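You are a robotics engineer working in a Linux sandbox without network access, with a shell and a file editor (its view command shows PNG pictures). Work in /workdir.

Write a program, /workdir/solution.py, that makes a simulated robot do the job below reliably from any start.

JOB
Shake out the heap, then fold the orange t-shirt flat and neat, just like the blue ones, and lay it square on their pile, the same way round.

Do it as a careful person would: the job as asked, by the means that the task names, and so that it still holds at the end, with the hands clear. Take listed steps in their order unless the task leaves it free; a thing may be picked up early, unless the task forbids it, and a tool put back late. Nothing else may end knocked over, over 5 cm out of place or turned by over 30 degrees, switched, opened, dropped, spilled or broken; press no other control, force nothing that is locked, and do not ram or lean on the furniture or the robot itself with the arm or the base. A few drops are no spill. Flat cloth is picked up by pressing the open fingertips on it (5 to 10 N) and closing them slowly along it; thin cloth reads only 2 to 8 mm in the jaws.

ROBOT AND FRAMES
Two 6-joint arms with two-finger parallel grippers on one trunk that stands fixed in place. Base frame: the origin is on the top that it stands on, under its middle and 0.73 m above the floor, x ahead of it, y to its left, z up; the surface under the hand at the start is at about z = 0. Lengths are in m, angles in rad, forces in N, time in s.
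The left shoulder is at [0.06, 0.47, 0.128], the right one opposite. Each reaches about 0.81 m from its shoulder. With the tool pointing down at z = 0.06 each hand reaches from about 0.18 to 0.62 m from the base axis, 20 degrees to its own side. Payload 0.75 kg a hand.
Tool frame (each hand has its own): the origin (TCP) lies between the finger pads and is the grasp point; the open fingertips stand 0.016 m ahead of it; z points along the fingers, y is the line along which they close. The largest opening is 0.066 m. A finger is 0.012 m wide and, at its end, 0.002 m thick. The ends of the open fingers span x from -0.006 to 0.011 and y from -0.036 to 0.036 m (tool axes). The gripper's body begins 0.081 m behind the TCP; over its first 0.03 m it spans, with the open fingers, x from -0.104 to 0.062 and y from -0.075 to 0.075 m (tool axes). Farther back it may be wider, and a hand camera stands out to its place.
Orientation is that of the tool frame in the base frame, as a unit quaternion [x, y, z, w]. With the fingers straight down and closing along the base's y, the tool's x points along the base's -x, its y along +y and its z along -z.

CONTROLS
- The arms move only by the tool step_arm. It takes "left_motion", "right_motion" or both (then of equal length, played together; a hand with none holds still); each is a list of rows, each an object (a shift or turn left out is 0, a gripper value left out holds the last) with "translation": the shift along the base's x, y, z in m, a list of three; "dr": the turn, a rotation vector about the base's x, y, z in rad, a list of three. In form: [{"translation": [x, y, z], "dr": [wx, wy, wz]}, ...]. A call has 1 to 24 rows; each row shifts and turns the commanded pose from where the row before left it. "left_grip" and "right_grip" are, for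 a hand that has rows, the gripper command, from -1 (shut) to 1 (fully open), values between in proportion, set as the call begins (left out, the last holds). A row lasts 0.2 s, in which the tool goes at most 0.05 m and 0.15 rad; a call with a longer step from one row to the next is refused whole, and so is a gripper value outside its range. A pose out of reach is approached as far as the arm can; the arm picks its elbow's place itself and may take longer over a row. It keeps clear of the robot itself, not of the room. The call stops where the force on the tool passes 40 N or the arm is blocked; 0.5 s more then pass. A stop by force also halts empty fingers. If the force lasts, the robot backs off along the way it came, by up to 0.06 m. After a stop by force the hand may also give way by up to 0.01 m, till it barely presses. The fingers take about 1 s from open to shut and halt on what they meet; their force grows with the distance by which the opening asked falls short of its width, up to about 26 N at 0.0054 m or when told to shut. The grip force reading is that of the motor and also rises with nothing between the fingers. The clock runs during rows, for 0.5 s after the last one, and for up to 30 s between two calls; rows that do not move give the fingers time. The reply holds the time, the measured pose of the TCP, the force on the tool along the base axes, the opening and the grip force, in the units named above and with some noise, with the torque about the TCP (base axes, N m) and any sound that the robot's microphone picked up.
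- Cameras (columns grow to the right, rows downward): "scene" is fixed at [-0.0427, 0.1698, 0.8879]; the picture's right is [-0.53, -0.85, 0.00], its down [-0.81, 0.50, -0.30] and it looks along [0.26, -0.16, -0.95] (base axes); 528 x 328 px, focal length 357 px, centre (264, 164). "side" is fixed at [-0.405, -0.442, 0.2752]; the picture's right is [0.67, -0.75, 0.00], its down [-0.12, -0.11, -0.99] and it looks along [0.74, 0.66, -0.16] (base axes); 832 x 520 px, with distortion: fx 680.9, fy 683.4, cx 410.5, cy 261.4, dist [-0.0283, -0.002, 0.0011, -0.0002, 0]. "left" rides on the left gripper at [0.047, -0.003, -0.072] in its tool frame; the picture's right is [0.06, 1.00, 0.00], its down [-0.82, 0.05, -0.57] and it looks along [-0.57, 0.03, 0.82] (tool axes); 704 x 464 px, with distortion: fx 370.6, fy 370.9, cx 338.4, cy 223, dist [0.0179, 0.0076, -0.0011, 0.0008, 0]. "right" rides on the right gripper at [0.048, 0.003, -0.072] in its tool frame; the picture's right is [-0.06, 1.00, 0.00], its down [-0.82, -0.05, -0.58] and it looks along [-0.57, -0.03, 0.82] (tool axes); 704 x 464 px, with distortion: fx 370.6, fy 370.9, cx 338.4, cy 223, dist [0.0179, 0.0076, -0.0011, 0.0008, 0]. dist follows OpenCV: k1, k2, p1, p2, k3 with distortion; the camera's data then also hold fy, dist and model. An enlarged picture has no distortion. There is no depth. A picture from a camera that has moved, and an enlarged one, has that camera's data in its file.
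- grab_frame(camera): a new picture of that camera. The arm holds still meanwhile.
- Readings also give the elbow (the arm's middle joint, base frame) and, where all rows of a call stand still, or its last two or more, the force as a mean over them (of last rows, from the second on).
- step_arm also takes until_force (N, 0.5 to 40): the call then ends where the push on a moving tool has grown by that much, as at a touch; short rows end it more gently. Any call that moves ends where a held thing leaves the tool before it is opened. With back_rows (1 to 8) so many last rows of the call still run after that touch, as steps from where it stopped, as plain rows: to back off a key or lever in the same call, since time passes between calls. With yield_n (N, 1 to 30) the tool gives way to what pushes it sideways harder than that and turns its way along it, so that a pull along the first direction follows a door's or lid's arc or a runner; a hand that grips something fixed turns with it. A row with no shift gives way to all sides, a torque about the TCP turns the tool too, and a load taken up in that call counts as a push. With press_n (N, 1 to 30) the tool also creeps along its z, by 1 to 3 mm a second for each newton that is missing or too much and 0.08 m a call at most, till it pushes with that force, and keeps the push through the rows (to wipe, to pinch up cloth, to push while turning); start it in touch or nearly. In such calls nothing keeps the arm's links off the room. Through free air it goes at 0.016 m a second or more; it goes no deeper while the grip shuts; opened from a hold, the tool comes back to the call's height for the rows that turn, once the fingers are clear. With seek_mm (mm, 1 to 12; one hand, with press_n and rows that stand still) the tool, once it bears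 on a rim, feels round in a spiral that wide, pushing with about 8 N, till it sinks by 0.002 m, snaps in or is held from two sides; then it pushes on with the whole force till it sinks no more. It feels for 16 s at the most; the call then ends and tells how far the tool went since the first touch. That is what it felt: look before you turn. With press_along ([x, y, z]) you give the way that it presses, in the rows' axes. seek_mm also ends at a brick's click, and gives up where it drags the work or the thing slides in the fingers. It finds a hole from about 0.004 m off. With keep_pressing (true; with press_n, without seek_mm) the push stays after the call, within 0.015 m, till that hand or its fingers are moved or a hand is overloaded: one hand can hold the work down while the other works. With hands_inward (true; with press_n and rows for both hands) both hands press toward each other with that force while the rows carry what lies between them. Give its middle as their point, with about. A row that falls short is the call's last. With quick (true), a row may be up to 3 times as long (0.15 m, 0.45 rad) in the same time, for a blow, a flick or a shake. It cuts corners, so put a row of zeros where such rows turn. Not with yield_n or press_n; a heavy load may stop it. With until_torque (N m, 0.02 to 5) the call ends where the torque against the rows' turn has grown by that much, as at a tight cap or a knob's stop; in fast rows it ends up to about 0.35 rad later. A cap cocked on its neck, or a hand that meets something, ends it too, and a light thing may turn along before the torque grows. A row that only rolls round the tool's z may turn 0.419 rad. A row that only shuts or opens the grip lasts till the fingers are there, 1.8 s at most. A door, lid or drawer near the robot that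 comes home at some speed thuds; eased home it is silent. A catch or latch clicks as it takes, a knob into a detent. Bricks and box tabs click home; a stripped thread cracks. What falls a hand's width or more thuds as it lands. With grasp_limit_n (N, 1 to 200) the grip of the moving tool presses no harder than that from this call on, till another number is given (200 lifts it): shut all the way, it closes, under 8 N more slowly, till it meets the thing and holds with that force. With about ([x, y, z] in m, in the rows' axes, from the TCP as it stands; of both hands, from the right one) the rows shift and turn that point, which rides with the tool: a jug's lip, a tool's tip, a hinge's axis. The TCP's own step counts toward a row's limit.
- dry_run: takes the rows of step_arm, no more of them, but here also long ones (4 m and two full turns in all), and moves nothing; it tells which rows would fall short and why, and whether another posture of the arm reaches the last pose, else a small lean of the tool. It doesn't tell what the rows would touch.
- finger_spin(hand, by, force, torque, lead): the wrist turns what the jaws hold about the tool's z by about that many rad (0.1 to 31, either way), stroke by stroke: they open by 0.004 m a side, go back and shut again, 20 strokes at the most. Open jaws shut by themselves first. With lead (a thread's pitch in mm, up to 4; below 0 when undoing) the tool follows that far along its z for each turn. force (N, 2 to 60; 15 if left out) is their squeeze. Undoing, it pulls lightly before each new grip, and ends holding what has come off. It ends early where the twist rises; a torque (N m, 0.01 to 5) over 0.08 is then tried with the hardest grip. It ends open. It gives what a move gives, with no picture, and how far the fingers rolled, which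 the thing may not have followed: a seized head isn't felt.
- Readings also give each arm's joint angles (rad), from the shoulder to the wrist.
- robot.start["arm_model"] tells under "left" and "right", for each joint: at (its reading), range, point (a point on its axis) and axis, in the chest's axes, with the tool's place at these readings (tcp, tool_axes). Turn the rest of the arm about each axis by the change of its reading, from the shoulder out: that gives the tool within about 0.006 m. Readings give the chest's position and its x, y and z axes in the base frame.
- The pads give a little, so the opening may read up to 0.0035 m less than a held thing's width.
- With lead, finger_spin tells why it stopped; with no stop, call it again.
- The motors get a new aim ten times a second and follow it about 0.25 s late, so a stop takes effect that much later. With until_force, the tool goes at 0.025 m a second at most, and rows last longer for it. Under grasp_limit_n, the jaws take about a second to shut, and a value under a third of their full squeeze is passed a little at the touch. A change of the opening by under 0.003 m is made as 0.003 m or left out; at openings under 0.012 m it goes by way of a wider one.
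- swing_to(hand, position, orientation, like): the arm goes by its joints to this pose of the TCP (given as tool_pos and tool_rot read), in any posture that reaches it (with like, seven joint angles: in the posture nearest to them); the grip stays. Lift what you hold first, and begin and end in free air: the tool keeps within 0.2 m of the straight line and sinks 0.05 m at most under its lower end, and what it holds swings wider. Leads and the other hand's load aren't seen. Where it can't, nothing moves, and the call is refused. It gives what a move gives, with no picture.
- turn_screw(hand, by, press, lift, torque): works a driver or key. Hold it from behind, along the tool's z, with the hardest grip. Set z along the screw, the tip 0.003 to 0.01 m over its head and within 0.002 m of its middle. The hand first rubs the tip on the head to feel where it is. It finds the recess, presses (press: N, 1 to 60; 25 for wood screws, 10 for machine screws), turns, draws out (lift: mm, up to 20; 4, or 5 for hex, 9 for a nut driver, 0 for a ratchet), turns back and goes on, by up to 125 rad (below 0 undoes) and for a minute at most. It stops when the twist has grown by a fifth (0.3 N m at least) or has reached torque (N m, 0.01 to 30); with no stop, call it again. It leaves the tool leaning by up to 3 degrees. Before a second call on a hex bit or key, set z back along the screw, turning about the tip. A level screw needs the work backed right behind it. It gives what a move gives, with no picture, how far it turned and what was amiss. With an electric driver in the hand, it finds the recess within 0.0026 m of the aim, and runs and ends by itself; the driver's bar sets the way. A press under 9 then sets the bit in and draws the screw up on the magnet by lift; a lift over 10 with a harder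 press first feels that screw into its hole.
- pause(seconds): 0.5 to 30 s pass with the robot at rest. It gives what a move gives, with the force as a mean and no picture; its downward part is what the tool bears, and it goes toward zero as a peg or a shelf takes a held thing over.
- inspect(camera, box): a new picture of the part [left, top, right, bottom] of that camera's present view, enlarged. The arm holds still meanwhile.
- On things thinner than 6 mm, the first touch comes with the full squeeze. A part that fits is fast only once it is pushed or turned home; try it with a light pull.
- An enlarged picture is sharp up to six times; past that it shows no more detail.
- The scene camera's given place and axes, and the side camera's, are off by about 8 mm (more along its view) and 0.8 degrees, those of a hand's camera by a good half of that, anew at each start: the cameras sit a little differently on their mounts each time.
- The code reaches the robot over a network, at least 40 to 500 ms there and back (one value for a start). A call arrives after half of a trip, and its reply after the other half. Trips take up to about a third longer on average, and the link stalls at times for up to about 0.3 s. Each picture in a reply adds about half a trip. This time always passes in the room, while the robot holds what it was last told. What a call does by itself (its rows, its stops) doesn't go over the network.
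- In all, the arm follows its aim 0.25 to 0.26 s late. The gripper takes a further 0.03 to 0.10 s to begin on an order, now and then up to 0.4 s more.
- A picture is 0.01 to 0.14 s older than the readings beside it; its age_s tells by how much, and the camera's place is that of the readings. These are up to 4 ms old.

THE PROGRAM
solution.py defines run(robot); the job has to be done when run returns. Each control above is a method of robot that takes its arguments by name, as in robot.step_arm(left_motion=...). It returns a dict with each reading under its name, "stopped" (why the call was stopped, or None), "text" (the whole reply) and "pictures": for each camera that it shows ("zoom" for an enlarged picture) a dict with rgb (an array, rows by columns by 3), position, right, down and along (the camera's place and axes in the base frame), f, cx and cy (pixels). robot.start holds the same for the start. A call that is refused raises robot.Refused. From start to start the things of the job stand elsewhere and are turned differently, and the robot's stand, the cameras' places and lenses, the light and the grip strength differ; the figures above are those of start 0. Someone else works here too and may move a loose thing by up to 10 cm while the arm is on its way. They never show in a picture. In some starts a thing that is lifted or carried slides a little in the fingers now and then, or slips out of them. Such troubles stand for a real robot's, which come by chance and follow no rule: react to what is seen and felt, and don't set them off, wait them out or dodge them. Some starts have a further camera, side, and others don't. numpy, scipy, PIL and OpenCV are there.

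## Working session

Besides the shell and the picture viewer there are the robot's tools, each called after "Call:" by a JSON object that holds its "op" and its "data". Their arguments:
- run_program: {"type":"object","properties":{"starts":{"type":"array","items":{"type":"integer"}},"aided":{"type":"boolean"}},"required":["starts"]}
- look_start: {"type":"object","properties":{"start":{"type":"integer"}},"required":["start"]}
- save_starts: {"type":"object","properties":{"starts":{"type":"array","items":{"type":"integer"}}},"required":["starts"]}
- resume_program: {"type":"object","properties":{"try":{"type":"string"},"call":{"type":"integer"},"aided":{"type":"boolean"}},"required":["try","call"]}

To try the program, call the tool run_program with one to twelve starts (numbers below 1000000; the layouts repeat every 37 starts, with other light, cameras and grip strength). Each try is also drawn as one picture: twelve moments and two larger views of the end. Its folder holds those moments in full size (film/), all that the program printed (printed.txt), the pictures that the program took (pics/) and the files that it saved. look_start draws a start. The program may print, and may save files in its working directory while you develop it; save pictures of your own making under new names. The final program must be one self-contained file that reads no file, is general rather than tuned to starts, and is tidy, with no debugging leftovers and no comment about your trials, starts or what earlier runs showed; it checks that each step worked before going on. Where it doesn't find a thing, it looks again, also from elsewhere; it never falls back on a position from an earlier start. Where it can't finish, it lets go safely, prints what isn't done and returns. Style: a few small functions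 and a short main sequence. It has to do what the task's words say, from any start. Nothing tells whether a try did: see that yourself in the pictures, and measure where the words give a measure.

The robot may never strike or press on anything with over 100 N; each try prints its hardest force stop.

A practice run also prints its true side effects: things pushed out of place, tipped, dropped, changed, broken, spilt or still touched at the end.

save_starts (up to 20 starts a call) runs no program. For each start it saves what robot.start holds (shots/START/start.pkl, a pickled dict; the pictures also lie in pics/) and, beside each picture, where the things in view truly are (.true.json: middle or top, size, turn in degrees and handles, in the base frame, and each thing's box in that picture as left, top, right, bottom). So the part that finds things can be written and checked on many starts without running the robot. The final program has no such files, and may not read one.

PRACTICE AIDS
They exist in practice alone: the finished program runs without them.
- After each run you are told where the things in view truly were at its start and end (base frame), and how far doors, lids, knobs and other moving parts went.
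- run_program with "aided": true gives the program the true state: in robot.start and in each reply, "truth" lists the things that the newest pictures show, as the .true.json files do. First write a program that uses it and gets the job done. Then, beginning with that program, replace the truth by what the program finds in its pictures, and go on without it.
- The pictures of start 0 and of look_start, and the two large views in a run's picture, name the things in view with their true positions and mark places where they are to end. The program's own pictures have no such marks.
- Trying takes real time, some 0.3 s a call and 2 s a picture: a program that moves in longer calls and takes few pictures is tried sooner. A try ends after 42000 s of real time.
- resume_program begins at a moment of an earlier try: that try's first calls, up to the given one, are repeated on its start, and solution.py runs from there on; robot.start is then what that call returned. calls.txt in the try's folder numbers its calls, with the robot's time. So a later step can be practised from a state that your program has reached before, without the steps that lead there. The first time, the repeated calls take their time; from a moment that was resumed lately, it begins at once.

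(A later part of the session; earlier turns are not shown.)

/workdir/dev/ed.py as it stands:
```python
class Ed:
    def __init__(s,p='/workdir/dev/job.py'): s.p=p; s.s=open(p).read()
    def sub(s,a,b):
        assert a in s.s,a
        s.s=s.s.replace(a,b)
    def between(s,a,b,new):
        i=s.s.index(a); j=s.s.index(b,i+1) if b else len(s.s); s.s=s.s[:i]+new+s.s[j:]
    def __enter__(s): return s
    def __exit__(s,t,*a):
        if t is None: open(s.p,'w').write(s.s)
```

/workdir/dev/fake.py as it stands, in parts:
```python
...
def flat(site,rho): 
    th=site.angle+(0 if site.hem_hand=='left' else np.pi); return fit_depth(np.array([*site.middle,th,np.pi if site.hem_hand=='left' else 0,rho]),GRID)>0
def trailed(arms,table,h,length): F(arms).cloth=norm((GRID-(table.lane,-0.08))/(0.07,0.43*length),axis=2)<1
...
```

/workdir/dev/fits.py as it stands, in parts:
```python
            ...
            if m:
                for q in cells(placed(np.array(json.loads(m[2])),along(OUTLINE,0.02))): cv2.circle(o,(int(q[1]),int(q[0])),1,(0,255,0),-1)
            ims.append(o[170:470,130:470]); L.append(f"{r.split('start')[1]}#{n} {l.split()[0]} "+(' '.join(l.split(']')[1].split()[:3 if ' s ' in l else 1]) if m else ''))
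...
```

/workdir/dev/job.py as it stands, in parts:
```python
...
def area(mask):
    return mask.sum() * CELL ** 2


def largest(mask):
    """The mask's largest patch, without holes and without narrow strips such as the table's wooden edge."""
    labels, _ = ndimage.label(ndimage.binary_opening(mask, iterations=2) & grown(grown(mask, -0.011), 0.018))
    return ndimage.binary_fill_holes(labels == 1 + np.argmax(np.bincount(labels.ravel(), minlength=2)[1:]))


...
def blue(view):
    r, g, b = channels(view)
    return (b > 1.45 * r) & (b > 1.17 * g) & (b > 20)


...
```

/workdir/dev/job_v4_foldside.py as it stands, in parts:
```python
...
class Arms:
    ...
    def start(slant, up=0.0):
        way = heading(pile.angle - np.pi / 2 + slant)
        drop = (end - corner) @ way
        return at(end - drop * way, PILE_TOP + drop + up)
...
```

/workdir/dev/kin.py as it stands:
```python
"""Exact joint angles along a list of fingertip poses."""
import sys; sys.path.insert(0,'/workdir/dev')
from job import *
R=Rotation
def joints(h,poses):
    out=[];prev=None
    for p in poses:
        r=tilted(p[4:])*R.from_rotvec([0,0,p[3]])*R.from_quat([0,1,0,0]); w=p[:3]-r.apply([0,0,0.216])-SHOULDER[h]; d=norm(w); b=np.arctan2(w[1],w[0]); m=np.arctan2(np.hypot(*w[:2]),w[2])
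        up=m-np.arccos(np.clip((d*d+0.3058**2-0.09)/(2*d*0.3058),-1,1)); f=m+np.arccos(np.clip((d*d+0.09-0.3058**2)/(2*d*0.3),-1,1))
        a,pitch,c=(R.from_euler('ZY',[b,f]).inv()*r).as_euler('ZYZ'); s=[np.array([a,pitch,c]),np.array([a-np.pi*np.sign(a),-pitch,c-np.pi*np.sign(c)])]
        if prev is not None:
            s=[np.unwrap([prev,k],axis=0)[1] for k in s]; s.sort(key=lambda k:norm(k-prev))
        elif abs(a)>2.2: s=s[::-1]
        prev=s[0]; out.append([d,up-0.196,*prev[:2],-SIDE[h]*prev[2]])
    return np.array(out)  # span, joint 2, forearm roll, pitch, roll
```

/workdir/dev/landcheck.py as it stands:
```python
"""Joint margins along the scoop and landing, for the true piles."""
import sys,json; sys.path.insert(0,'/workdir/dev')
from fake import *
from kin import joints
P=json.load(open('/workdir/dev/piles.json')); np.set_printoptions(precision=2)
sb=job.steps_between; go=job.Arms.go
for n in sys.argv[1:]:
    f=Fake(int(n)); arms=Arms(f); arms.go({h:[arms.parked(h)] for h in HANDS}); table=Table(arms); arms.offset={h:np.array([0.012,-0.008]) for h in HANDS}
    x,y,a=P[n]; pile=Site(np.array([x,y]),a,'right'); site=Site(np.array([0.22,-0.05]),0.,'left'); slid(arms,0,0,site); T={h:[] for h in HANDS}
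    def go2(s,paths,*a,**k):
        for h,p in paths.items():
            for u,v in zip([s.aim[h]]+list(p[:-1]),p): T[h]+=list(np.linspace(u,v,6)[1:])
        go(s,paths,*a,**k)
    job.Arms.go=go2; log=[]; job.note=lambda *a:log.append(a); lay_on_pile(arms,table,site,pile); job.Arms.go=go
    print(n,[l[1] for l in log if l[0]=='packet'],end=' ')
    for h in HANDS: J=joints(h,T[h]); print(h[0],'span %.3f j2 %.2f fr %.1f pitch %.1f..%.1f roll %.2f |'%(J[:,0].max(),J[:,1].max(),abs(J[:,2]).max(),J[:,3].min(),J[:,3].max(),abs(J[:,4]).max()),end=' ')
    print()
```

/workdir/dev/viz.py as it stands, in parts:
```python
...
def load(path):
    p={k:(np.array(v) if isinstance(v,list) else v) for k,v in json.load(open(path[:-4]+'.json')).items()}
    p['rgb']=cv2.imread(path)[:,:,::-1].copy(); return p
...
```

```bash
cd /workdir; cat > /tmp/e2.py <<'E'
from ed import Ed
with Ed() as e:
    e.sub("abs(turn) < 0.12 + 0.01 * slides:","abs(turn) < 0.12 + 0.01 * slides and area(largest(blue(view))) < 0.009:")
E
PYTHONPATH=dev python3 /tmp/e2.py; python3 - <<'E'
import pickle
s=pickle.load(open('shots/9/start.pkl','rb')); m=s['arm_model']['left']
print([j['range'] for j in m['joints']] if 'joints' in m else m)
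import json; P=json.load(open('dev/piles.json')); print({k:P[k] for k in ('9','31','0','1','4','12','17','19','24','25','30')})
E
sed 's/    print()/    print(); [print(h,joints(h,T[h])[4::5,4].round(1).tolist()) for h in HANDS]/' dev/landcheck.py > dev/lc2.py; timeout 100 python3 dev/lc2.py 9 0; dev/lg2 047_194 190 202 | cut -c1-200; grep BLUE runs/047_start194/log.txt | tail -5
```

```text
{'at': [1.12294, 0.67876, 0.0, 0.79674, -0.00017, 1.68215, 1.12033], 'range': [[-3.05433, 3.05433], [-1.81514, 1.22173], [0.0, 0.0], [0.03491, 3.10669], [-3.05433, 3.05433], [-1.8326, 2.19911], [-3.05433, 3.05433]], 'point': [[0.06, 0.47, -0.048], [0.06, 0.47, 0.0], [0.06, 0.47, 0.0], [0.1617, 0.2585, 0.1961], [0.2479, 0.079, 0.2152], [0.291, -0.0107, 0.2247], [0.2903, -0.0092, 0.1199]], 'axis': [[0.0, 0.0, -1.0], [0.9013, 0.4331, 0.0], [0.0, 0.0, 0.0], [0.9013, 0.4331, 0.0], [-0.4311, 0.8973, -0.0951], [0.9013, 0.4331, 0.0001], [0.0069, -0.0145, 0.9999]], 'slides': [False, False, False, False, False, False, False], 'tcp': [0.2897, -0.0078, 0.0249], 'tool_axes': [[-1.0, 0.0016, 0.0061], [0.0017, 0.9999, 0.0145], [-0.0061, 0.0145, -0.9999]]}
{'9': [0.425, 0.111, 0.9773843811168246], '31': [0.422, 0.11, 0.7155849933176751], '0': [0.492, 0.158, 1.0821041362364843], '1': [0.481, 0.167, 0.8203047484373349], '4': [0.507, 0.178, 0.9075712110370514], '12': [0.503, 0.169, 0.6457718232379019], '17': [0.498, 0.175, 0.9250245035569946], '19': [0.506, 0.177, 1.0471975511965976], '24': [0.488, 0.189, 0.6981317007977318], '25': [0.504, 0.178, 0.8377580409572782], '30': [0.499, 0.174, 0.5759586531581288]}
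9 [array([ 0.15, -0.2 ])] l span 0.580 j2 0.72 fr 1.7 pitch 0.4..1.6 roll 3.06 | r span 0.495 j2 0.51 fr 1.8 pitch 0.2..1.6 roll 3.01 | 
left [2.5, 2.4, 2.4, 2.4, 2.7, 2.7, 2.6, 2.6, 2.6, 2.6, 2.6, 2.6, 2.6, 2.6, 2.6, 2.6, 2.7, 2.7, 2.7, 2.7, 2.7, 2.7, 3.0, 2.9, 2.8, 2.8, 2.8, 2.8, 2.8, 2.8, 2.8, 2.8, 2.8, 2.8, 2.8, 2.8, 2.8, 2.8, 2.8, 2.8, 2.8, 2.8, 2.8, 2.8, 2.8, 2.8, 3.0, 2.6, 2.2, 1.8, 1.6, 1.3, 0.7, -0.1, 0.7, 1.2, 1.2, 1.2, 1.1, 0.6, -0.4, -1.0, -1.0, -1.0, -0.9, -0.9, -0.9, -0.9, -0.9, -0.8, -0.8, -0.8, -0.8, -0.8, -0.6, 0.0]
right [1.0, 1.0, 1.0, 1.0, 1.0, 1.0, 1.0, 1.0, 1.0, 1.0, -1.0, -1.0, -1.0, -1.0, -1.0, -1.0, -0.0, -0.7, -0.9, -1.0, -1.0, -0.8, -0.9, -1.0, -1.0, -1.1, -1.1, -1.1, -1.1, -1.1, -1.1, -1.1, -1.0, -1.0, -1.0, -1.0, -1.0, -1.0, -1.0, -1.0, -1.2, -1.2, -1.7, -2.0, -2.0, -2.3, -2.1, -1.9, -1.5, -2.4, -3.0, -2.5, -1.8, -1.9, -1.9, -1.9, -1.9, -1.7, -1.4, -1.4, -1.4, -1.4, -1.4, -1.4, -1.5, -1.5, -1.4, -1.4, -1.4, -1.4, -1.4, -1.5, 0.0]
0 [array([ 0.17, -0.16])] l span 0.580 j2 0.76 fr 1.7 pitch 0.5..1.6 roll 2.88 | r span 0.557 j2 0.73 fr 1.8 pitch 0.3..1.5 roll 2.87 | 
left [2.3, 2.1, 2.1, 2.1, 2.7, 2.7, 2.7, 2.7, 2.7, 2.7, 2.7, 2.7, 2.7, 2.7, 2.7, 2.7, 2.7, 2.7, 2.7, 2.7, 2.7, 2.7, 2.8, 2.6, 2.6, 2.6, 2.6, 2.6, 2.6, 2.6, 2.6, 2.6, 2.6, 2.6, 2.6, 2.6, 2.6, 2.6, 2.6, 2.6, 2.6, 2.6, 2.6, 2.6, 2.6, 2.5, 2.9, 2.5, 2.1, 1.8, 1.5, 1.3, 0.7, -0.0, 0.6, 1.2, 1.1, 1.1, 1.1, 0.6, -0.4, -0.9, -0.9, -0.9, -0.8, -0.8, -0.8, -0.8, -0.8, -0.8, -0.8, -0.8, -0.8, -0.8, -0.6, 0.0]
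right [0.9, 0.9, 0.9, 0.9, 0.9, 0.9, 0.9, 0.9, 0.9, 0.9, -1.0, -1.0, -1.0, -1.0, -1.0, -1.0, -0.0, -0.6, -0.9, -0.9, -0.9, -0.7, -0.9, -0.9, -1.0, -1.0, -1.0, -1.0, -1.0, -1.0, -1.0, -1.0, -1.0, -1.0, -1.0, -1.0, -1.0, -1.0, -1.0, -1.0, -1.2, -1.2, -1.7, -2.1, -2.2, -2.3, -2.2, -2.0, -1.5, -2.4, -2.9, -2.3, -1.6, -1.6, -1.6, -1.9, -2.4, -2.7, -2.7, -2.7, -2.7, -2.5, -2.5, -2.5, -2.5, -2.5, -2.8, -2.8, -2.8, -2.8, -2.8, -2.4, 0.0]
packet [ 0.189 -0.189] 1.66 [0.208 0.248] fill 0.88
191 l=15 r=15 l=0.52 r=0.52 Q L[0.280,-0.018,0.083] F[1.8,-1.2,3.7] q=2.8 n=0 g=0.0497 R[0.250,-0.359,0.087] F[2.3,-0.6,5.0] q=-0.9 n=0 g=0.0496
192 l=1 r=1 L[0.257,-0.051,0.065] F[-7.0,10.7,4.4] q=2.8 n=0 g=0.0497 R[0.255,-0.320,0.069] F[1.9,-1.7,4.9] q=-1.0 n=0 g=0.0496
   BLUE [[0.41,0.09,0.059],57.0]
193 l=7 r=7 press_n=6 L[0.256,-0.057,0.033] F[-3.0,2.5,9.8] q=2.8 n=0 g=0.0497 R[0.255,-0.318,0.028] F[-2.5,-9.5,23.0] q=-1.2 n=0 g=0.048
   BLUE [[0.4,0.065,0.074],50.0]
194 l=9 r=9 press_n=3 L[0.260,-0.082,0.029] F[-6.7,13.7,7.3] q=2.8 n=0 g=0.0494 R[0.254,-0.290,0.028] F[3.9,-8.8,4.5] q=-1.2 n=0 g=0.0493
   BLUE [[0.405,0.061,0.064],51.0]
196 l=6 r=6 press_n=3 L[0.255,-0.096,0.029] F[-4.9,15.7,7.0] q=2.8 n=0 g=0.0495 R[0.251,-0.277,0.028] F[-4.9,-9.7,5.4] q=-1.2 n=0 g=0.049
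   BLUE [[0.404,0.061,0.059],53.0]
   BLUE [[0.404,0.061,0.058],53.0]
finger left 28 [-0.011  0.007] [-0.017  0.003]
198 l=6 r=6 press_n=3 L[0.250,-0.102,0.029] F[13.1,-1.7,7.2] q=2.8 n=0 g=0.0492 R[0.249,-0.259,0.027] F[-5.8,-16.4,9.2] q=-1.0 n=0 g=0.049
   BLUE [[0.409,0.068,0.043],53.0]
201 l=5 r=5 l=-1.0 r=-1.0 L[0.231,-0.107,0.027] F[-1.5,2.5,2.3] q=2.8 n=33 g=0.0089 R[0.248,-0.257,0.027] F[-3.4,-3.5,0.1] q=-1.0 n=13 g=0.0068
202 l=8 r=8 L[0.205,-0.102,0.074] F[6.2,-12.2,-5.0] q=2.5 n=33 g=0.0087 R[0.229,-0.264,0.099] F[3.4,1.6,3.9] q=-1.2 n=13 g=0.0068
   BLUE [[0.4, 0.065, 0.074], 50.0]
   BLUE [[0.405, 0.061, 0.064], 51.0]
   BLUE [[0.404, 0.061, 0.059], 53.0]
   BLUE [[0.404, 0.061, 0.058], 53.0]
   BLUE [[0.409, 0.068, 0.043], 53.0]
```

```bash
cd /workdir; timeout 400 python3 -u dev/fake.py 22l 0r 2>&1 | cut -c1-400; grep -c . /tmp/fake.log; grep "^laid\|^fit" /tmp/fake.log
```

```text
Traceback (most recent call last):
  File "/workdir/dev/fake.py", line 75, in <module>
    f=Fake(int(n.rstrip('lr'))); f.site=Site(np.zeros(2),0,'left'); f.variant=int(n[-1]=='r'); t=time.time(); job.run(f)
                                                                                                              ~~~~~~~^^^
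  File "/workdir/dev/job.py", line 1179, in run
    site = fold_in_half(arms, table, spread_and_fold_sides(arms, table))
                                     ~~~~~~~~~~~~~~~~~~~~~^^^^^^^^^^^^^
  File "/workdir/dev/job.py", line 826, in spread_and_fold_sides
    shake_out(arms, table)
    ~~~~~~~~~^^^^^^^^^^^^^
  File "/workdir/dev/job.py", line 695, in shake_out
    shake_and_lay(arms, {h: site.point(-0.11, SIDE[h] * span / 2) for h in HANDS}, site.point(0.24, 0), site.angle)
    ~~~~~~~~~~~~~^^^^^^^^^^^^^^^^^^^^^^^^^^^^^^^^^^^^^^^^^^^^^^^^^^^^^^^^^^^^^^^^^^^^^^^^^^^^^^^^^^^^^^^^^^^^^^^^^^
  File "/workdir/dev/fake.py", line 54, in w
    def w(*a,**k): r=f(*a,**k); fn(*a,**k); return r
                                ~~^^^^^^^^
  File "/workdir/dev/fake.py", line 65, in laid
    F(arms).cloth=fit_depth(np.array([*(a-turned(H,th)),th,direction(n),n@H]),GRID)>0; F(arms).D=F(arms).cloth
                  ~~~~~~~~~^^^^^^^^^^^^^^^^^^^^^^^^^^^^^^^^^^^^^^^^^^^^^^^^^^^^^^^^
  File "/workdir/dev/job.py", line 218, in fit_depth
    return np.minimum(-d[..., 0], np.maximum(*layers))
                                  ~~~~~~~~~~^^^^^^^^^
  File "/workdir/dev/job.py", line 217, in <genexpr>
    layers = (sample(PATTERN, layer / stretch(fit) + MAP_MIDDLE) for layer in (q, q - 2 * d * normal))
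                                      ~~~~~~~^^^^^
  File "/workdir/dev/job.py", line 205, in stretch
    return 1 + np.clip(fit[..., None, 5:], 0, 0.04) * (0, 1)
               ~~~~~~~~~~~~~~~~~~~~~~~~~~~~~~~~~~~~~^~~~~~~~
ValueError: operands could not be broadcast together with shapes (1,0) (2,) 
8
```

```bash
cd /workdir; sed -i 's/direction(n),n@H\]/direction(n),n@H,0]/; s/else 0,rho\])/else 0,rho,0.02])/' dev/fake.py; sed -i 's/np.array(json.loads(m\[2\]))/np.array((json.loads(m[2])+[0])[:6])/' dev/fits.py; timeout 400 python3 -u dev/fake.py 22l 0r 2>&1 | cut -c1-400; grep -c . /tmp/fake.log; grep "^laid\|^fit" /tmp/fake.log
```

```text
Done: the orange shirt lies folded on the pile.
22l t 238.7 cpu 7 ['site left [ 0.212  0.023 -0.   ] 0.0', 'site left [ 0.206 -0.004  0.191] 0.8'] 0 []
Done: the orange shirt lies folded on the pile.
0r t 232.0 cpu 7 ['site right [ 0.206 -0.006 -0.342] 12.2'] 0 []
42
fit [0.175, -0.035, 2.251, 0.872, 0.066, 0.0] 0.01 area 0.12 flaw 0.07 False
laid [0.205, -0.005, 2.801, 0.011, 0.997, 0.016] 0.02 s 0.03 flaw 0.07 astray 0.001 print True apart 0.396
fit [0.205, -0.005, 2.801, 0.0, 1.0, 0.015] 0.02 area 0.18 flaw 0.03 True
laid [0.205, -0.005, 2.801, 0.011, 0.997, 0.016] 0.02 s 0.17 flaw 0.07 astray 0.007 print False apart 0.366
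fit [0.204, -0.006, 2.804, -0.006, 0.099, 0.016] 0.01 area 0.138 flaw 0.07 far 0.13
```

```bash
cd /workdir; cp dev/job.py dev/job_v20_048.py; dev/build 7000; python3 -c "import ast;ast.parse(open('solution.py').read())"
```

```text
(no output)
```

Call:
{"op": "run_program", "data": {"starts": [222,224,226,229,231,236,238,242,245,246,249,253], "aided": true}}

```text
start 222: the program ran to its end; ended at 358 s after 174 calls; force stops 0; side effects: none; picture: runs/048_start222/film.png
truly, at the start (base frame, m): orange t-shirt middle [0.138, -0.108, 0.036], its own corners (two of the hem, then the upper outer ends) [[0.186, -0.167, 0.002], [0.117, -0.121, 0.002], [0.201, -0.022, 0.001], [0.121, -0.205, 0.001]], the middle of its top edge [0.114, -0.001, 0.001], 17% lying open; folded blue t-shirt middle [0.492, 0.158, 0.043], turned 62.0 degrees; folded blue t-shirt middle [0.481, 0.166, 0.022], turned 59.0 degrees; guest laundry board middle [0.498, 0.161, 0.007], turned 60.0 degrees
truly, at the end (base frame, m): orange t-shirt middle [0.202, -0.081, 0.008], its own corners (two of the hem, then the upper outer ends) [[0.116, 0.198, 0.004], [0.389, 0.087, 0.002], [0.344, -0.273, 0.009], [0.247, -0.132, 0.004]], the middle of its top edge [0.08, -0.279, 0.012], 68% lying open; folded blue t-shirt middle [0.492, 0.158, 0.043], turned 62.0 degrees; folded blue t-shirt middle [0.481, 0.166, 0.022], turned 59.0 degrees; guest laundry board middle [0.498, 0.161, 0.007], turned 60.0 degrees
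truly, parts that move: airer winch crank turns from 0 (shut) to 1440 (open) degrees: 0 at the start, 0 to 0 on the way, 0 at the end
Setback: stopped in row 3 (left hand): the held thing left the tool; the commanded pose is now the measured one
Setback: the shirt hangs bunched up
Setback: the shirt hangs bunched up

start 224: the program ran to its end; ended at 330 s after 157 calls; force stops 0; side effects: none; picture: runs/048_start224/film.png
truly, at the start (base frame, m): orange t-shirt middle [0.23, -0.033, 0.036], its own corners (two of the hem, then the upper outer ends) [[0.182, 0.025, 0.002], [0.25, -0.021, 0.002], [0.167, -0.12, 0.001], [0.247, 0.064, 0.001]], the middle of its top edge [0.254, -0.141, 0.001], 18% lying open; folded blue t-shirt middle [0.554, 0.258, 0.043], turned 28.0 degrees; folded blue t-shirt middle [0.557, 0.271, 0.022], turned 25.0 degrees; guest laundry board middle [0.56, 0.258, 0.007], turned 27.0 degrees
truly, at the end (base frame, m): orange t-shirt middle [0.228, -0.008, 0.008], its own corners (two of the hem, then the upper outer ends) [[0.05, 0.123, 0.017], [0.299, 0.116, 0.021], [0.492, -0.066, 0.008], [0.1, -0.11, 0.002]], the middle of its top edge [0.23, -0.078, 0.008], 62% lying open; folded blue t-shirt middle [0.554, 0.258, 0.043], turned 28.0 degrees; folded blue t-shirt middle [0.557, 0.271, 0.022], turned 25.0 degrees; guest laundry board middle [0.56, 0.258, 0.007], turned 27.0 degrees
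truly, parts that move: airer winch crank turns from 0 (shut) to 1440 (open) degrees: 0 at the start, 0 to 0 on the way, 0 at the end

start 226: the program ran to its end; ended at 341 s after 187 calls; force stops 0; side effects: none; picture: runs/048_start226/film.png
truly, at the start (base frame, m): orange t-shirt middle [0.138, -0.108, 0.036], its own corners (two of the hem, then the upper outer ends) [[0.186, -0.167, 0.002], [0.117, -0.121, 0.002], [0.201, -0.022, 0.001], [0.121, -0.205, 0.001]], the middle of its top edge [0.114, -0.001, 0.001], 17% lying open; folded blue t-shirt middle [0.507, 0.178, 0.043], turned 52.0 degrees; folded blue t-shirt middle [0.498, 0.188, 0.022], turned 50.0 degrees; guest laundry board middle [0.513, 0.18, 0.007], turned 51.0 degrees
truly, at the end (base frame, m): orange t-shirt middle [0.517, 0.185, 0.068], its own corners (two of the hem, then the upper outer ends) [[0.423, 0.232, 0.067], [0.493, 0.301, 0.056], [0.482, 0.185, 0.066], [0.526, 0.205, 0.058]], the middle of its top edge [0.423, 0.257, 0.065], 29% lying open; folded blue t-shirt middle [0.508, 0.178, 0.043], turned 52.0 degrees; folded blue t-shirt middle [0.499, 0.188, 0.022], turned 50.0 degrees; guest laundry board middle [0.513, 0.18, 0.007], turned 51.0 degrees
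truly, parts that move: airer winch crank turns from 0 (shut) to 1440 (open) degrees: 0 at the start, 0 to 0 on the way, 0 at the end
Done: the orange shirt lies folded on the pile.

start 229: the program ran to its end; ended at 339 s after 164 calls; force stops 0; side effects: none; picture: runs/048_start229/film.png
truly, at the start (base frame, m): orange t-shirt middle [0.215, -0.026, 0.036], its own corners (two of the hem, then the upper outer ends) [[0.132, -0.009, 0.004], [0.213, 0.061, 0.001], [0.27, -0.013, 0.009], [0.229, -0.051, 0.001]], the middle of its top edge [0.261, -0.056, 0.015], 15% lying open; folded blue t-shirt middle [0.554, 0.253, 0.043], turned 49.0 degrees; folded blue t-shirt middle [0.549, 0.265, 0.022], turned 46.0 degrees; guest laundry board middle [0.559, 0.255, 0.007], turned 47.0 degrees
truly, at the end (base frame, m): orange t-shirt middle [0.187, -0.053, 0.007], its own corners (two of the hem, then the upper outer ends) [[0.296, 0.002, 0.01], [0.082, 0.231, 0.009], [0.401, 0.066, 0.002], [0.094, -0.279, 0.037]], the middle of its top edge [0.298, -0.199, 0.002], 63% lying open; folded blue t-shirt middle [0.554, 0.253, 0.043], turned 49.0 degrees; folded blue t-shirt middle [0.549, 0.265, 0.022], turned 46.0 degrees; guest laundry board middle [0.559, 0.255, 0.007], turned 47.0 degrees
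truly, parts that move: airer winch crank turns from 0 (shut) to 1440 (open) degrees: 0 at the start, 0 to 0 on the way, 0 at the end

start 231: the program ran to its end; ended at 349 s after 187 calls; force stops 0; side effects: none; picture: runs/048_start231/film.png
truly, at the start (base frame, m): orange t-shirt middle [0.067, -0.179, 0.036], its own corners (two of the hem, then the upper outer ends) [[0.115, -0.238, 0.002], [0.047, -0.191, 0.002], [0.13, -0.093, 0.001], [0.05, -0.276, 0.001]], the middle of its top edge [0.043, -0.071, 0.001], 17% lying open; folded blue t-shirt middle [0.425, 0.111, 0.043], turned 56.0 degrees; folded blue t-shirt middle [0.415, 0.119, 0.022], turned 53.0 degrees; guest laundry board middle [0.431, 0.113, 0.007], turned 55.0 degrees
truly, at the end (base frame, m): orange t-shirt middle [0.433, 0.096, 0.064], its own corners (two of the hem, then the upper outer ends) [[0.329, 0.145, 0.055], [0.373, 0.208, 0.071], [0.433, 0.095, 0.059], [0.433, 0.104, 0.071]], the middle of its top edge [0.366, 0.192, 0.068], 29% lying open; folded blue t-shirt middle [0.425, 0.111, 0.043], turned 56.0 degrees; folded blue t-shirt middle [0.415, 0.12, 0.022], turned 53.0 degrees; guest laundry board middle [0.431, 0.113, 0.007], turned 55.0 degrees
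truly, parts that move: airer winch crank turns from 0 (shut) to 1440 (open) degrees: 0 at the start, 0 to 0 on the way, 0 at the end

start 236: the program ran to its end; ended at 426 s after 224 calls; force stops 0; side effects: gl tee is still touched; picture: runs/048_start236/film.png
truly, at the start (base frame, m): orange t-shirt middle [0.23, -0.033, 0.036], its own corners (two of the hem, then the upper outer ends) [[0.182, 0.025, 0.002], [0.25, -0.021, 0.002], [0.167, -0.12, 0.001], [0.247, 0.064, 0.001]], the middle of its top edge [0.254, -0.141, 0.001], 18% lying open; folded blue t-shirt middle [0.558, 0.243, 0.043], turned 43.0 degrees; folded blue t-shirt middle [0.558, 0.257, 0.022], turned 40.0 degrees; guest laundry board middle [0.563, 0.244, 0.007], turned 42.0 degrees
truly, at the end (base frame, m): orange t-shirt middle [0.205, -0.012, 0.005], its own corners (two of the hem, then the upper outer ends) [[0.282, 0.26, 0.002], [0.03, 0.205, 0.013], [0.195, -0.142, 0.006], [0.463, -0.061, 0.001]], the middle of its top edge [0.231, -0.221, 0.003], 83% lying open; folded blue t-shirt middle [0.558, 0.243, 0.043], turned 43.0 degrees; folded blue t-shirt middle [0.558, 0.257, 0.022], turned 40.0 degrees; guest laundry board middle [0.563, 0.244, 0.007], turned 42.0 degrees
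truly, parts that move: airer winch crank turns from 0 (shut) to 1440 (open) degrees: 0 at the start, 0 to 0 on the way, 0 at the end
Setback: the shirt is not folded to the size of the others

start 238: the program ran to its end; ended at 386 s after 212 calls; force stops 0; side effects: none; picture: runs/048_start238/film.png
truly, at the start (base frame, m): orange t-shirt middle [0.215, -0.026, 0.036], its own corners (two of the hem, then the upper outer ends) [[0.132, -0.009, 0.004], [0.213, 0.061, 0.001], [0.27, -0.013, 0.009], [0.229, -0.051, 0.001]], the middle of its top edge [0.261, -0.056, 0.015], 15% lying open; folded blue t-shirt middle [0.546, 0.241, 0.043], turned 53.0 degrees; folded blue t-shirt middle [0.537, 0.252, 0.022], turned 50.0 degrees; guest laundry board middle [0.552, 0.243, 0.007], turned 51.0 degrees; airer winch crank middle [-0.084, 0.197, 0.426], turned to 0.0 degrees (shut 0.0, open 1440.0)
truly, at the end (base frame, m): orange t-shirt middle [0.547, 0.219, 0.069], its own corners (two of the hem, then the upper outer ends) [[0.412, 0.215, 0.057], [0.51, 0.294, 0.073], [0.547, 0.195, 0.059], [0.488, 0.228, 0.074]], the middle of its top edge [0.497, 0.319, 0.087], 27% lying open; folded blue t-shirt middle [0.546, 0.241, 0.043], turned 53.0 degrees; folded blue t-shirt middle [0.537, 0.252, 0.022], turned 50.0 degrees; guest laundry board middle [0.552, 0.243, 0.007], turned 51.0 degrees
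truly, parts that move: airer winch crank turns from 0 (shut) to 1440 (open) degrees: 0 at the start, 0 to 0 on the way, 0 at the end

start 242: the program ran to its end; ended at 352 s after 200 calls; force stops 0; side effects: none; picture: runs/048_start242/film.png
truly, at the start (base frame, m): orange t-shirt middle [0.23, -0.033, 0.036], its own corners (two of the hem, then the upper outer ends) [[0.182, 0.025, 0.002], [0.25, -0.021, 0.002], [0.167, -0.12, 0.001], [0.247, 0.064, 0.001]], the middle of its top edge [0.254, -0.141, 0.001], 18% lying open; folded blue t-shirt middle [0.57, 0.239, 0.043], turned 35.0 degrees; folded blue t-shirt middle [0.575, 0.255, 0.022], turned 32.0 degrees; guest laundry board middle [0.576, 0.239, 0.007], turned 33.0 degrees
truly, at the end (base frame, m): orange t-shirt middle [0.122, -0.065, 0.016], its own corners (two of the hem, then the upper outer ends) [[0.1, 0.183, 0.006], [0.195, 0.098, 0.01], [0.135, -0.285, 0.026], [0.198, 0.05, 0.001]], the middle of its top edge [0.168, -0.225, 0.004], 32% lying open; folded blue t-shirt middle [0.57, 0.239, 0.043], turned 35.0 degrees; folded blue t-shirt middle [0.575, 0.255, 0.022], turned 32.0 degrees; guest laundry board middle [0.576, 0.239, 0.007], turned 33.0 degrees
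truly, parts that move: airer winch crank turns from 0 (shut) to 1440 (open) degrees: 0 at the start, 0 to 0 on the way, 0 at the end
Setback: the shirt is not folded to the size of the others
Setback: the shirt hangs bunched up

start 245: the program ran to its end; ended at 367 s after 190 calls; force stops 0; side effects: none; picture: runs/048_start245/film.png
truly, at the start (base frame, m): orange t-shirt middle [0.224, -0.044, 0.036], its own corners (two of the hem, then the upper outer ends) [[0.306, -0.062, 0.004], [0.225, -0.132, 0.001], [0.169, -0.058, 0.009], [0.21, -0.02, 0.001]], the middle of its top edge [0.177, -0.015, 0.015], 15% lying open; folded blue t-shirt middle [0.572, 0.238, 0.043], turned 54.0 degrees; folded blue t-shirt middle [0.562, 0.248, 0.022], turned 52.0 degrees; guest laundry board middle [0.578, 0.241, 0.007], turned 53.0 degrees
truly, at the end (base frame, m): orange t-shirt middle [0.593, 0.229, 0.068], its own corners (two of the hem, then the upper outer ends) [[0.478, 0.25, 0.061], [0.533, 0.327, 0.058], [0.567, 0.208, 0.058], [0.558, 0.2, 0.065]], the middle of its top edge [0.516, 0.314, 0.063], 27% lying open; folded blue t-shirt middle [0.571, 0.238, 0.043], turned 55.0 degrees; folded blue t-shirt middle [0.562, 0.248, 0.022], turned 52.0 degrees; guest laundry board middle [0.578, 0.241, 0.007], turned 53.0 degrees
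truly, parts that move: airer winch crank turns from 0 (shut) to 1440 (open) degrees: 0 at the start, 0 to 0 on the way, 0 at the end

start 246: the program ran to its end; ended at 282 s after 162 calls; force stops 0; side effects: none; picture: runs/048_start246/film.png
truly, at the start (base frame, m): orange t-shirt middle [0.153, -0.115, 0.036], its own corners (two of the hem, then the upper outer ends) [[0.236, -0.133, 0.004], [0.155, -0.203, 0.001], [0.098, -0.129, 0.009], [0.139, -0.091, 0.001]], the middle of its top edge [0.106, -0.086, 0.015], 15% lying open; folded blue t-shirt middle [0.488, 0.189, 0.043], turned 40.0 degrees; folded blue t-shirt middle [0.491, 0.204, 0.022], turned 37.0 degrees; guest laundry board middle [0.493, 0.19, 0.007], turned 38.0 degrees
truly, at the end (base frame, m): orange t-shirt middle [0.483, 0.186, 0.068], its own corners (two of the hem, then the upper outer ends) [[0.38, 0.25, 0.056], [0.437, 0.285, 0.063], [0.494, 0.16, 0.058], [0.432, 0.197, 0.062]], the middle of its top edge [0.432, 0.293, 0.07], 27% lying open; folded blue t-shirt middle [0.491, 0.204, 0.022], turned 37.0 degrees; guest laundry board middle [0.493, 0.19, 0.007], turned 38.0 degrees
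truly, parts that move: airer winch crank turns from 0 (shut) to 1440 (open) degrees: 0 at the start, 0 to 0 on the way, 0 at the end

start 249: the program ran to its end; ended at 255 s after 162 calls; force stops 0; side effects: none; picture: runs/048_start249/film.png
truly, at the start (base frame, m): orange t-shirt middle [0.23, -0.033, 0.036], its own corners (two of the hem, then the upper outer ends) [[0.182, 0.025, 0.002], [0.25, -0.021, 0.002], [0.167, -0.12, 0.001], [0.247, 0.064, 0.001]], the middle of its top edge [0.254, -0.141, 0.001], 18% lying open; folded blue t-shirt middle [0.554, 0.235, 0.043], turned 47.0 degrees; folded blue t-shirt middle [0.552, 0.247, 0.022], turned 44.0 degrees; guest laundry board middle [0.559, 0.237, 0.007], turned 46.0 degrees; airer winch crank middle [-0.084, 0.197, 0.426], turned to 0.0 degrees (shut 0.0, open 1440.0)
truly, at the end (base frame, m): orange t-shirt middle [0.556, 0.241, 0.068], its own corners (two of the hem, then the upper outer ends) [[0.458, 0.266, 0.056], [0.505, 0.337, 0.06], [0.533, 0.234, 0.059], [0.536, 0.249, 0.068]], the middle of its top edge [0.488, 0.341, 0.058], 29% lying open; folded blue t-shirt middle [0.554, 0.235, 0.043], turned 47.0 degrees; folded blue t-shirt middle [0.552, 0.247, 0.022], turned 44.0 degrees; guest laundry board middle [0.559, 0.237, 0.007], turned 46.0 degrees
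truly, parts that move: airer winch crank turns from 0 (shut) to 1440 (open) degrees: 0 at the start, 0 to 0 on the way, 0 at the end

start 253: the program ran to its end; ended at 276 s after 137 calls; force stops 0; side effects: none; picture: runs/048_start253/film.png
truly, at the start (base frame, m): orange t-shirt middle [0.067, -0.179, 0.036], its own corners (two of the hem, then the upper outer ends) [[0.115, -0.238, 0.002], [0.047, -0.191, 0.002], [0.13, -0.093, 0.001], [0.05, -0.276, 0.001]], the middle of its top edge [0.043, -0.071, 0.001], 17% lying open; folded blue t-shirt middle [0.422, 0.11, 0.043], turned 41.0 degrees; folded blue t-shirt middle [0.424, 0.125, 0.022], turned 38.0 degrees; guest laundry board middle [0.427, 0.111, 0.007], turned 40.0 degrees
truly, at the end (base frame, m): orange t-shirt middle [0.168, -0.088, 0.007], its own corners (two of the hem, then the upper outer ends) [[0.245, -0.169, 0.009], [0.046, -0.262, 0.011], [0.352, -0.262, 0.004], [0.104, 0.203, 0.012]], the middle of its top edge [0.313, 0.019, 0.002], 65% lying open; folded blue t-shirt middle [0.429, 0.123, 0.022], turned 39.0 degrees; folded blue t-shirt middle [0.434, 0.107, 0.043], turned 42.0 degrees; guest laundry board middle [0.427, 0.111, 0.007], turned 40.0 degrees
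truly, parts that move: mailer left front ear turns from 90 (shut) to 0 (open) degrees: -0 at the start, -0 to -0 on the way, -0 at the end; mailer front wall turns from 90 (shut) to 0 (open) degrees: -0 at the start, -0 to -0 on the way, -0 at the end; mailer right front ear turns from 90 (shut) to 0 (open) degrees: -0 at the start, -0 to -0 on the way, -0 at the end; airer winch crank turns from 0 (shut) to 1440 (open) degrees: 0 at the start, 0 to 0 on the way, 0 at the end
```

```bash
cd /workdir; dev/keep 048; dev/dg 048 | cut -c1-900
```

```text
2.3G	keep
== runs/048_start222
SHAKE V0.262 (1.29/2.58) SHAKE V0.332 
  #92 w3049 SETBACK stopped in row 3 (left hand): the held thing left the tool; the commanded pose is now the measured one 
  #113 w3707 SETBACK the shirt hangs bunched up 
  #134 w4311 SETBACK the shirt hangs bunched up SHAKE 
  #174 w5588     if time.time()-robot.t0>WALL-2000: raise TimeoutError
  #174 w5588 TimeoutError
== runs/048_start224
SHAKE SHAKE S0.367 (1.1/2.2p) S0.34 (0.49/0.99) S0.392 (1.18/2.37p) S0.363 (0.27/0.54) S0.395 (0.54/1.08p) SHAKE S0.264 (2.4/4.8) 
  #157 w5407     if time.time()-robot.t0>WALL-2000: raise TimeoutError
  #157 w5407 TimeoutError
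== runs/048_start226
SHAKE V0.309 (0.83/1.65) S0.397 (0.09/0.18p) S0.411 (0.16/0.32) [far -0.025, 0.103, 0.29] 
  #108 w3743 strip [0.18 0.106] 0.09 [0.208 0.485] fill 0.93 
  #129 w4049 pile [0.503 0.185] 49.6 seen [0.516 0.205] 0.871 
  #137 w4227 packet [ 0.206 -0.119] -1.238 [0.232 0.257] fill 0.88 
  #157 w4691 span 0.152 0.172 -0.03 
  #159 w4717 short 0.0 
  #183 w5488 result [0.01 0.001] -0.04 [0.22 0.221] edge 0.018 blue 0.0000 
  #185 w5490 neat out 0.010 fill 1.01 wr 0.017 col 0.029 mid 0.010 collar 0.000 
  #185 w5490 ACCEPTED 
== runs/048_start229
SHAKE S0.365 (0.42/0.84) S0.389 (0.39/0.78p) S0.398 (0.35/0.69) [far 0.022, 0.116, 0.64] S0.386 (0.57/1.14p) S0.389 (0.6/1.21) S0.389 (0.6/1.2) SHAKE S0.271 (1.73/3.54p) SHAKE 
  #164 w5478     if time.time()-robot.t0>WALL-2000: raise TimeoutError
  #164 w5478 TimeoutError
== runs/048_start231
SHAKE SHAKE S0.385 (0.16/0.44p) S0.401 (0.38/0.76) S0.401 (0.34/0.67) [far 3.197, 0.106, 0.63] 
  #109 w3876 strip [ 0.198 -0.11 ] 0.13 [0.229 0.492] fill 0.9 
  #132 w4319 pile [0.422 0.112] 52.2 seen [0.431 0.11 ] 0.991 
  #140 w4534 packet [ 0.17 -0.213] 1.94 [0.231 0.25 ] fill 0.89 
  #158 w5021 span 0.164 0.17 -0.01 
  #160 w5042 short 0.0 
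  #185 w5733 result [-0.011 0.008] -0.19 [0.232 0.229] edge 0.033 blue 0.0000 
  #187 w5735 neat out 0.010 fill 1.00 wr 0.036 col 0.064 mid 0.017 collar 0.016 
  #187 w5735 REJECTED the shirt on the pile is not neat 
  #187 w5735     if time.time()-robot.t0>WALL-3000: note('REJECTED',e); raise TimeoutError
  #187 w5735 TimeoutError
== runs/048_start236
SHAKE S0.368 (0.9/1.8p) S0.383 (0.27/0.55) [far 3.187, 0.096, 0.58] 
  #105 w2819 strip [ 0.203 -0.148] 0.13 [0.212 0.502] fill 0.84 
  #128 w3315 pile [0.562 0.235] 41.7 seen [0.575 0.237] 0.71 
  #154 w3680 packet [ 0.236 -0.038] 1.7 [0.243 0.276] fill 0.87 
  #154 w3680 SETBACK the shirt is not folded to the size of the others SHAKE S0.382 (0.54/1.07) S0.382 (0.48/0.96) S0.401 (0.14/0.28p) 
  #224 w5159     if time.time()-robot.t0>WALL-2000: raise TimeoutError
  #224 w5159 TimeoutError
== runs/048_start238
SHAKE S0.302 (0.79/1.57p) SHAKE SHAKE S0.389 (0.58/1.16p) S0.374 (0.3/0.61) [far 3.244, 0.094, 0.64] 
  #133 w4442 strip [ 0.191 -0.124] 0.15 [0.225 0.489] fill 0.88 
  #156 w4873 pile [0.55 0.24] 49.7 seen [0.546 0.239] 0.841 
  #164 w5058 packet [ 0.224 -0.056] 1.636 [0.235 0.244] fill 0.87 
  #184 w5394 span 0.179 0.16 -0.01 
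  #186 w5405 short 0.0 
  #210 w5874 result [-0.018 0.014] -0.1 [0.221 0.216] edge 0.029 blue 0.0009 
  #212 w5876 neat out 0.007 fill 1.00 wr 0.038 col 0.051 mid 0.009 collar 0.046 
  #212 w5876 REJECTED the shirt on the pile is not neat 
  #212 w5876     if time.time()-robot.t0>WALL-3000: note('REJECTED',e); raise TimeoutError
  #212 w5876 TimeoutError
== runs/048_start242
SHAKE S0.288 (2.23/4.46p) SHAKE S0.39 (0.11/0.24p) S0.398 (0.08/0.21) [far 3.159, 0.115, 0.33] 
  #116 w3644 strip [ 0.201 -0.125] 0.05 [0.226 0.493] fill 0.91 
  #138 w3992 pile [0.572 0.237] 34.4 seen [0.57 0.23] 0.58 
  #157 w4396 packet [ 0.253 -0.046] 1.71 [0.241 0.246] fill 0.88 
  #157 w4396 SETBACK the shirt is not folded to the size of the others 
  #168 w4593 SETBACK the shirt hangs bunched up SHAKE 
  #200 w5748     if time.time()-robot.t0>WALL-2000: raise TimeoutError
  #200 w5748 TimeoutError
== runs/048_start245
SHAKE S0.367 (0.18/0.36p) S0.389 (0.1/0.19) [far 3.14, 0.107, 0.24] 
  #100 w3051 strip [ 0.195 -0.127] 0.03 [0.225 0.493] fill 0.88 
  #122 w3527 pile [0.585 0.233] 54.6 seen [0.588 0.229] 0.951 
  #142 w3853 packet [ 0.232 -0.061] 1.773 [0.224 0.248] fill 0.9 
  #160 w4400 span 0.164 0.167 0.05 
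  #162 w4423 short 0.0 
  #188 w5341 result [0.003 0.021] 0.05 [0.229 0.225] edge 0.025 blue 0.0026 
  #190 w5343 neat out 0.014 fill 1.00 wr 0.039 col 0.053 mid 0.017 collar 0.030 
  #190 w5343 REJECTED the shirt on the pile is not neat 
  #190 w5343     if time.time()-robot.t0>WALL-3000: note('REJECTED',e); raise TimeoutError
  #190 w5343 TimeoutError
== runs/048_start246
SHAKE S0.388 (0.15/0.29p) S0.388 (0.07/0.13) [far 3.144, 0.107, 0.13] 
  #86 w2580 strip [ 0.181 -0.118] -0.02 [0.21 0.493] fill 0.91 
  #109 w3069 pile [0.477 0.193] 37.6 seen [0.489 0.185] 0.67 
  #117 w3303 packet [ 0.196 -0.109] 1.824 [0.222 0.252] fill 0.88 
  #134 w3841 span 0.162 0.173 -0.02 
  #136 w3852 short 0.0 
  #160 w4598 result [-0.007 -0.003] 0.01 [0.216 0.226] edge 0.011 blue 0.0000 
  #162 w4600 neat out 0.007 fill 1.00 wr 0.025 col 0.039 mid 0.010 collar 0.032 
  #162 w4600 REJECTED the shirt on the pile is not neat 
  #162 w4600     if time.time()-robot.t0>WALL-3000: note('REJECTED',e); raise TimeoutError
  #162 w4600 TimeoutError
== runs/048_start249
SHAKE S0.374 (0.47/0.94p) S0.397 (0.09/0.18) [far 3.149, 0.102, 0.22] 
  #82 w2386 strip [ 0.197 -0.13 ] 0.06 [0.218 0.502] fill 0.87 
  #105 w2800 pile [0.54 0.245] 45.0 seen [0.548 0.262] 0.78 
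  #113 w2999 packet [ 0.23 -0.065] 1.736 [0.233 0.257] fill 0.87 
  #132 w3425 span 0.178 0.169 -0.02 
  #134 w3432 short 0.0 
  #160 w4098 result [ 0.001 -0.003] 0.04 [0.229 0.219] edge 0.013 blue 0.0000 
  #162 w4100 neat out 0.009 fill 1.00 wr 0.020 col 0.026 mid 0.007 collar 0.014 
  #162 w4100 REJECTED the shirt on the pile is not neat 
  #162 w4100     if time.time()-robot.t0>WALL-3000: note('REJECTED',e); raise TimeoutError
  #162 w4100 TimeoutError
== runs/048_start253
SHAKE V0.373 (1.02/2.05p) SHAKE SHAKE SHAKE SHAKE 
  #137 w5165     if time.time()-robot.t0>WALL-2000: raise TimeoutError
  #137 w5165 TimeoutError
```

```bash
cd /workdir; dev/fg 048; timeout 250 python3 dev/stage.py '048*' 310
```

```text
226: P -1.238 [0.232 0.257] L[-0.024 -0.001] R[-0.005 0.011] r[ 0.002 -0.003] l[-0.005 -0.001] r[-0.001 0.002] G 0.007 0.007 span 0.152 0.172 -0.03 => [0.01 0.001] -0.04 
231: P 1.94 [0.231 0.25 ] L[-0.002 0.01 ] R[-0.02 0.009] l[0.007 0.002] r[ 0. -0.001] l[ 0.002 -0.001] r[-0.002 -0.002] G 0.0099 0.007 span 0.164 0.17 -0.01 => [-0.011 0.008] -0.19 
236: P 1.7 [0.243 0.276] 
238: P 1.636 [0.235 0.244] L[0.003 0.008] R[0.024 0.014] l[-0.002 0.003] l[0.001 0.002] r[-0.001 0.001] G 0.0068 0.0069 span 0.179 0.16 -0.01 => [-0.018 0.014] -0.1 
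242: P 1.71 [0.241 0.246] 
245: P 1.773 [0.224 0.248] L[-0.011 0.009] R[ 0. -0.] l[-0. -0.] l[-0. 0.002] r[-0.004 0.001] G 0.0079 0.0068 span 0.164 0.167 0.05 => [0.003 0.021] 0.05 
246: P 1.824 [0.222 0.252] L[-0.004 -0.003] R[0.017 0.007] l[0.002 0.003] l[ 0. -0.001] r[-0. 0.] G 0.0067 0.0083 span 0.162 0.173 -0.02 => [-0.007 -0.003] 0.01 
249: P 1.736 [0.233 0.257] L[-0.012 -0.012] R[-0.005 0.002] l[-0.002 -0.002] l[-0. -0.] r[-0.003 -0.001] G 0.0065 0.0075 span 0.178 0.169 -0.02 => [ 0.001 -0.003] 0.04 
```

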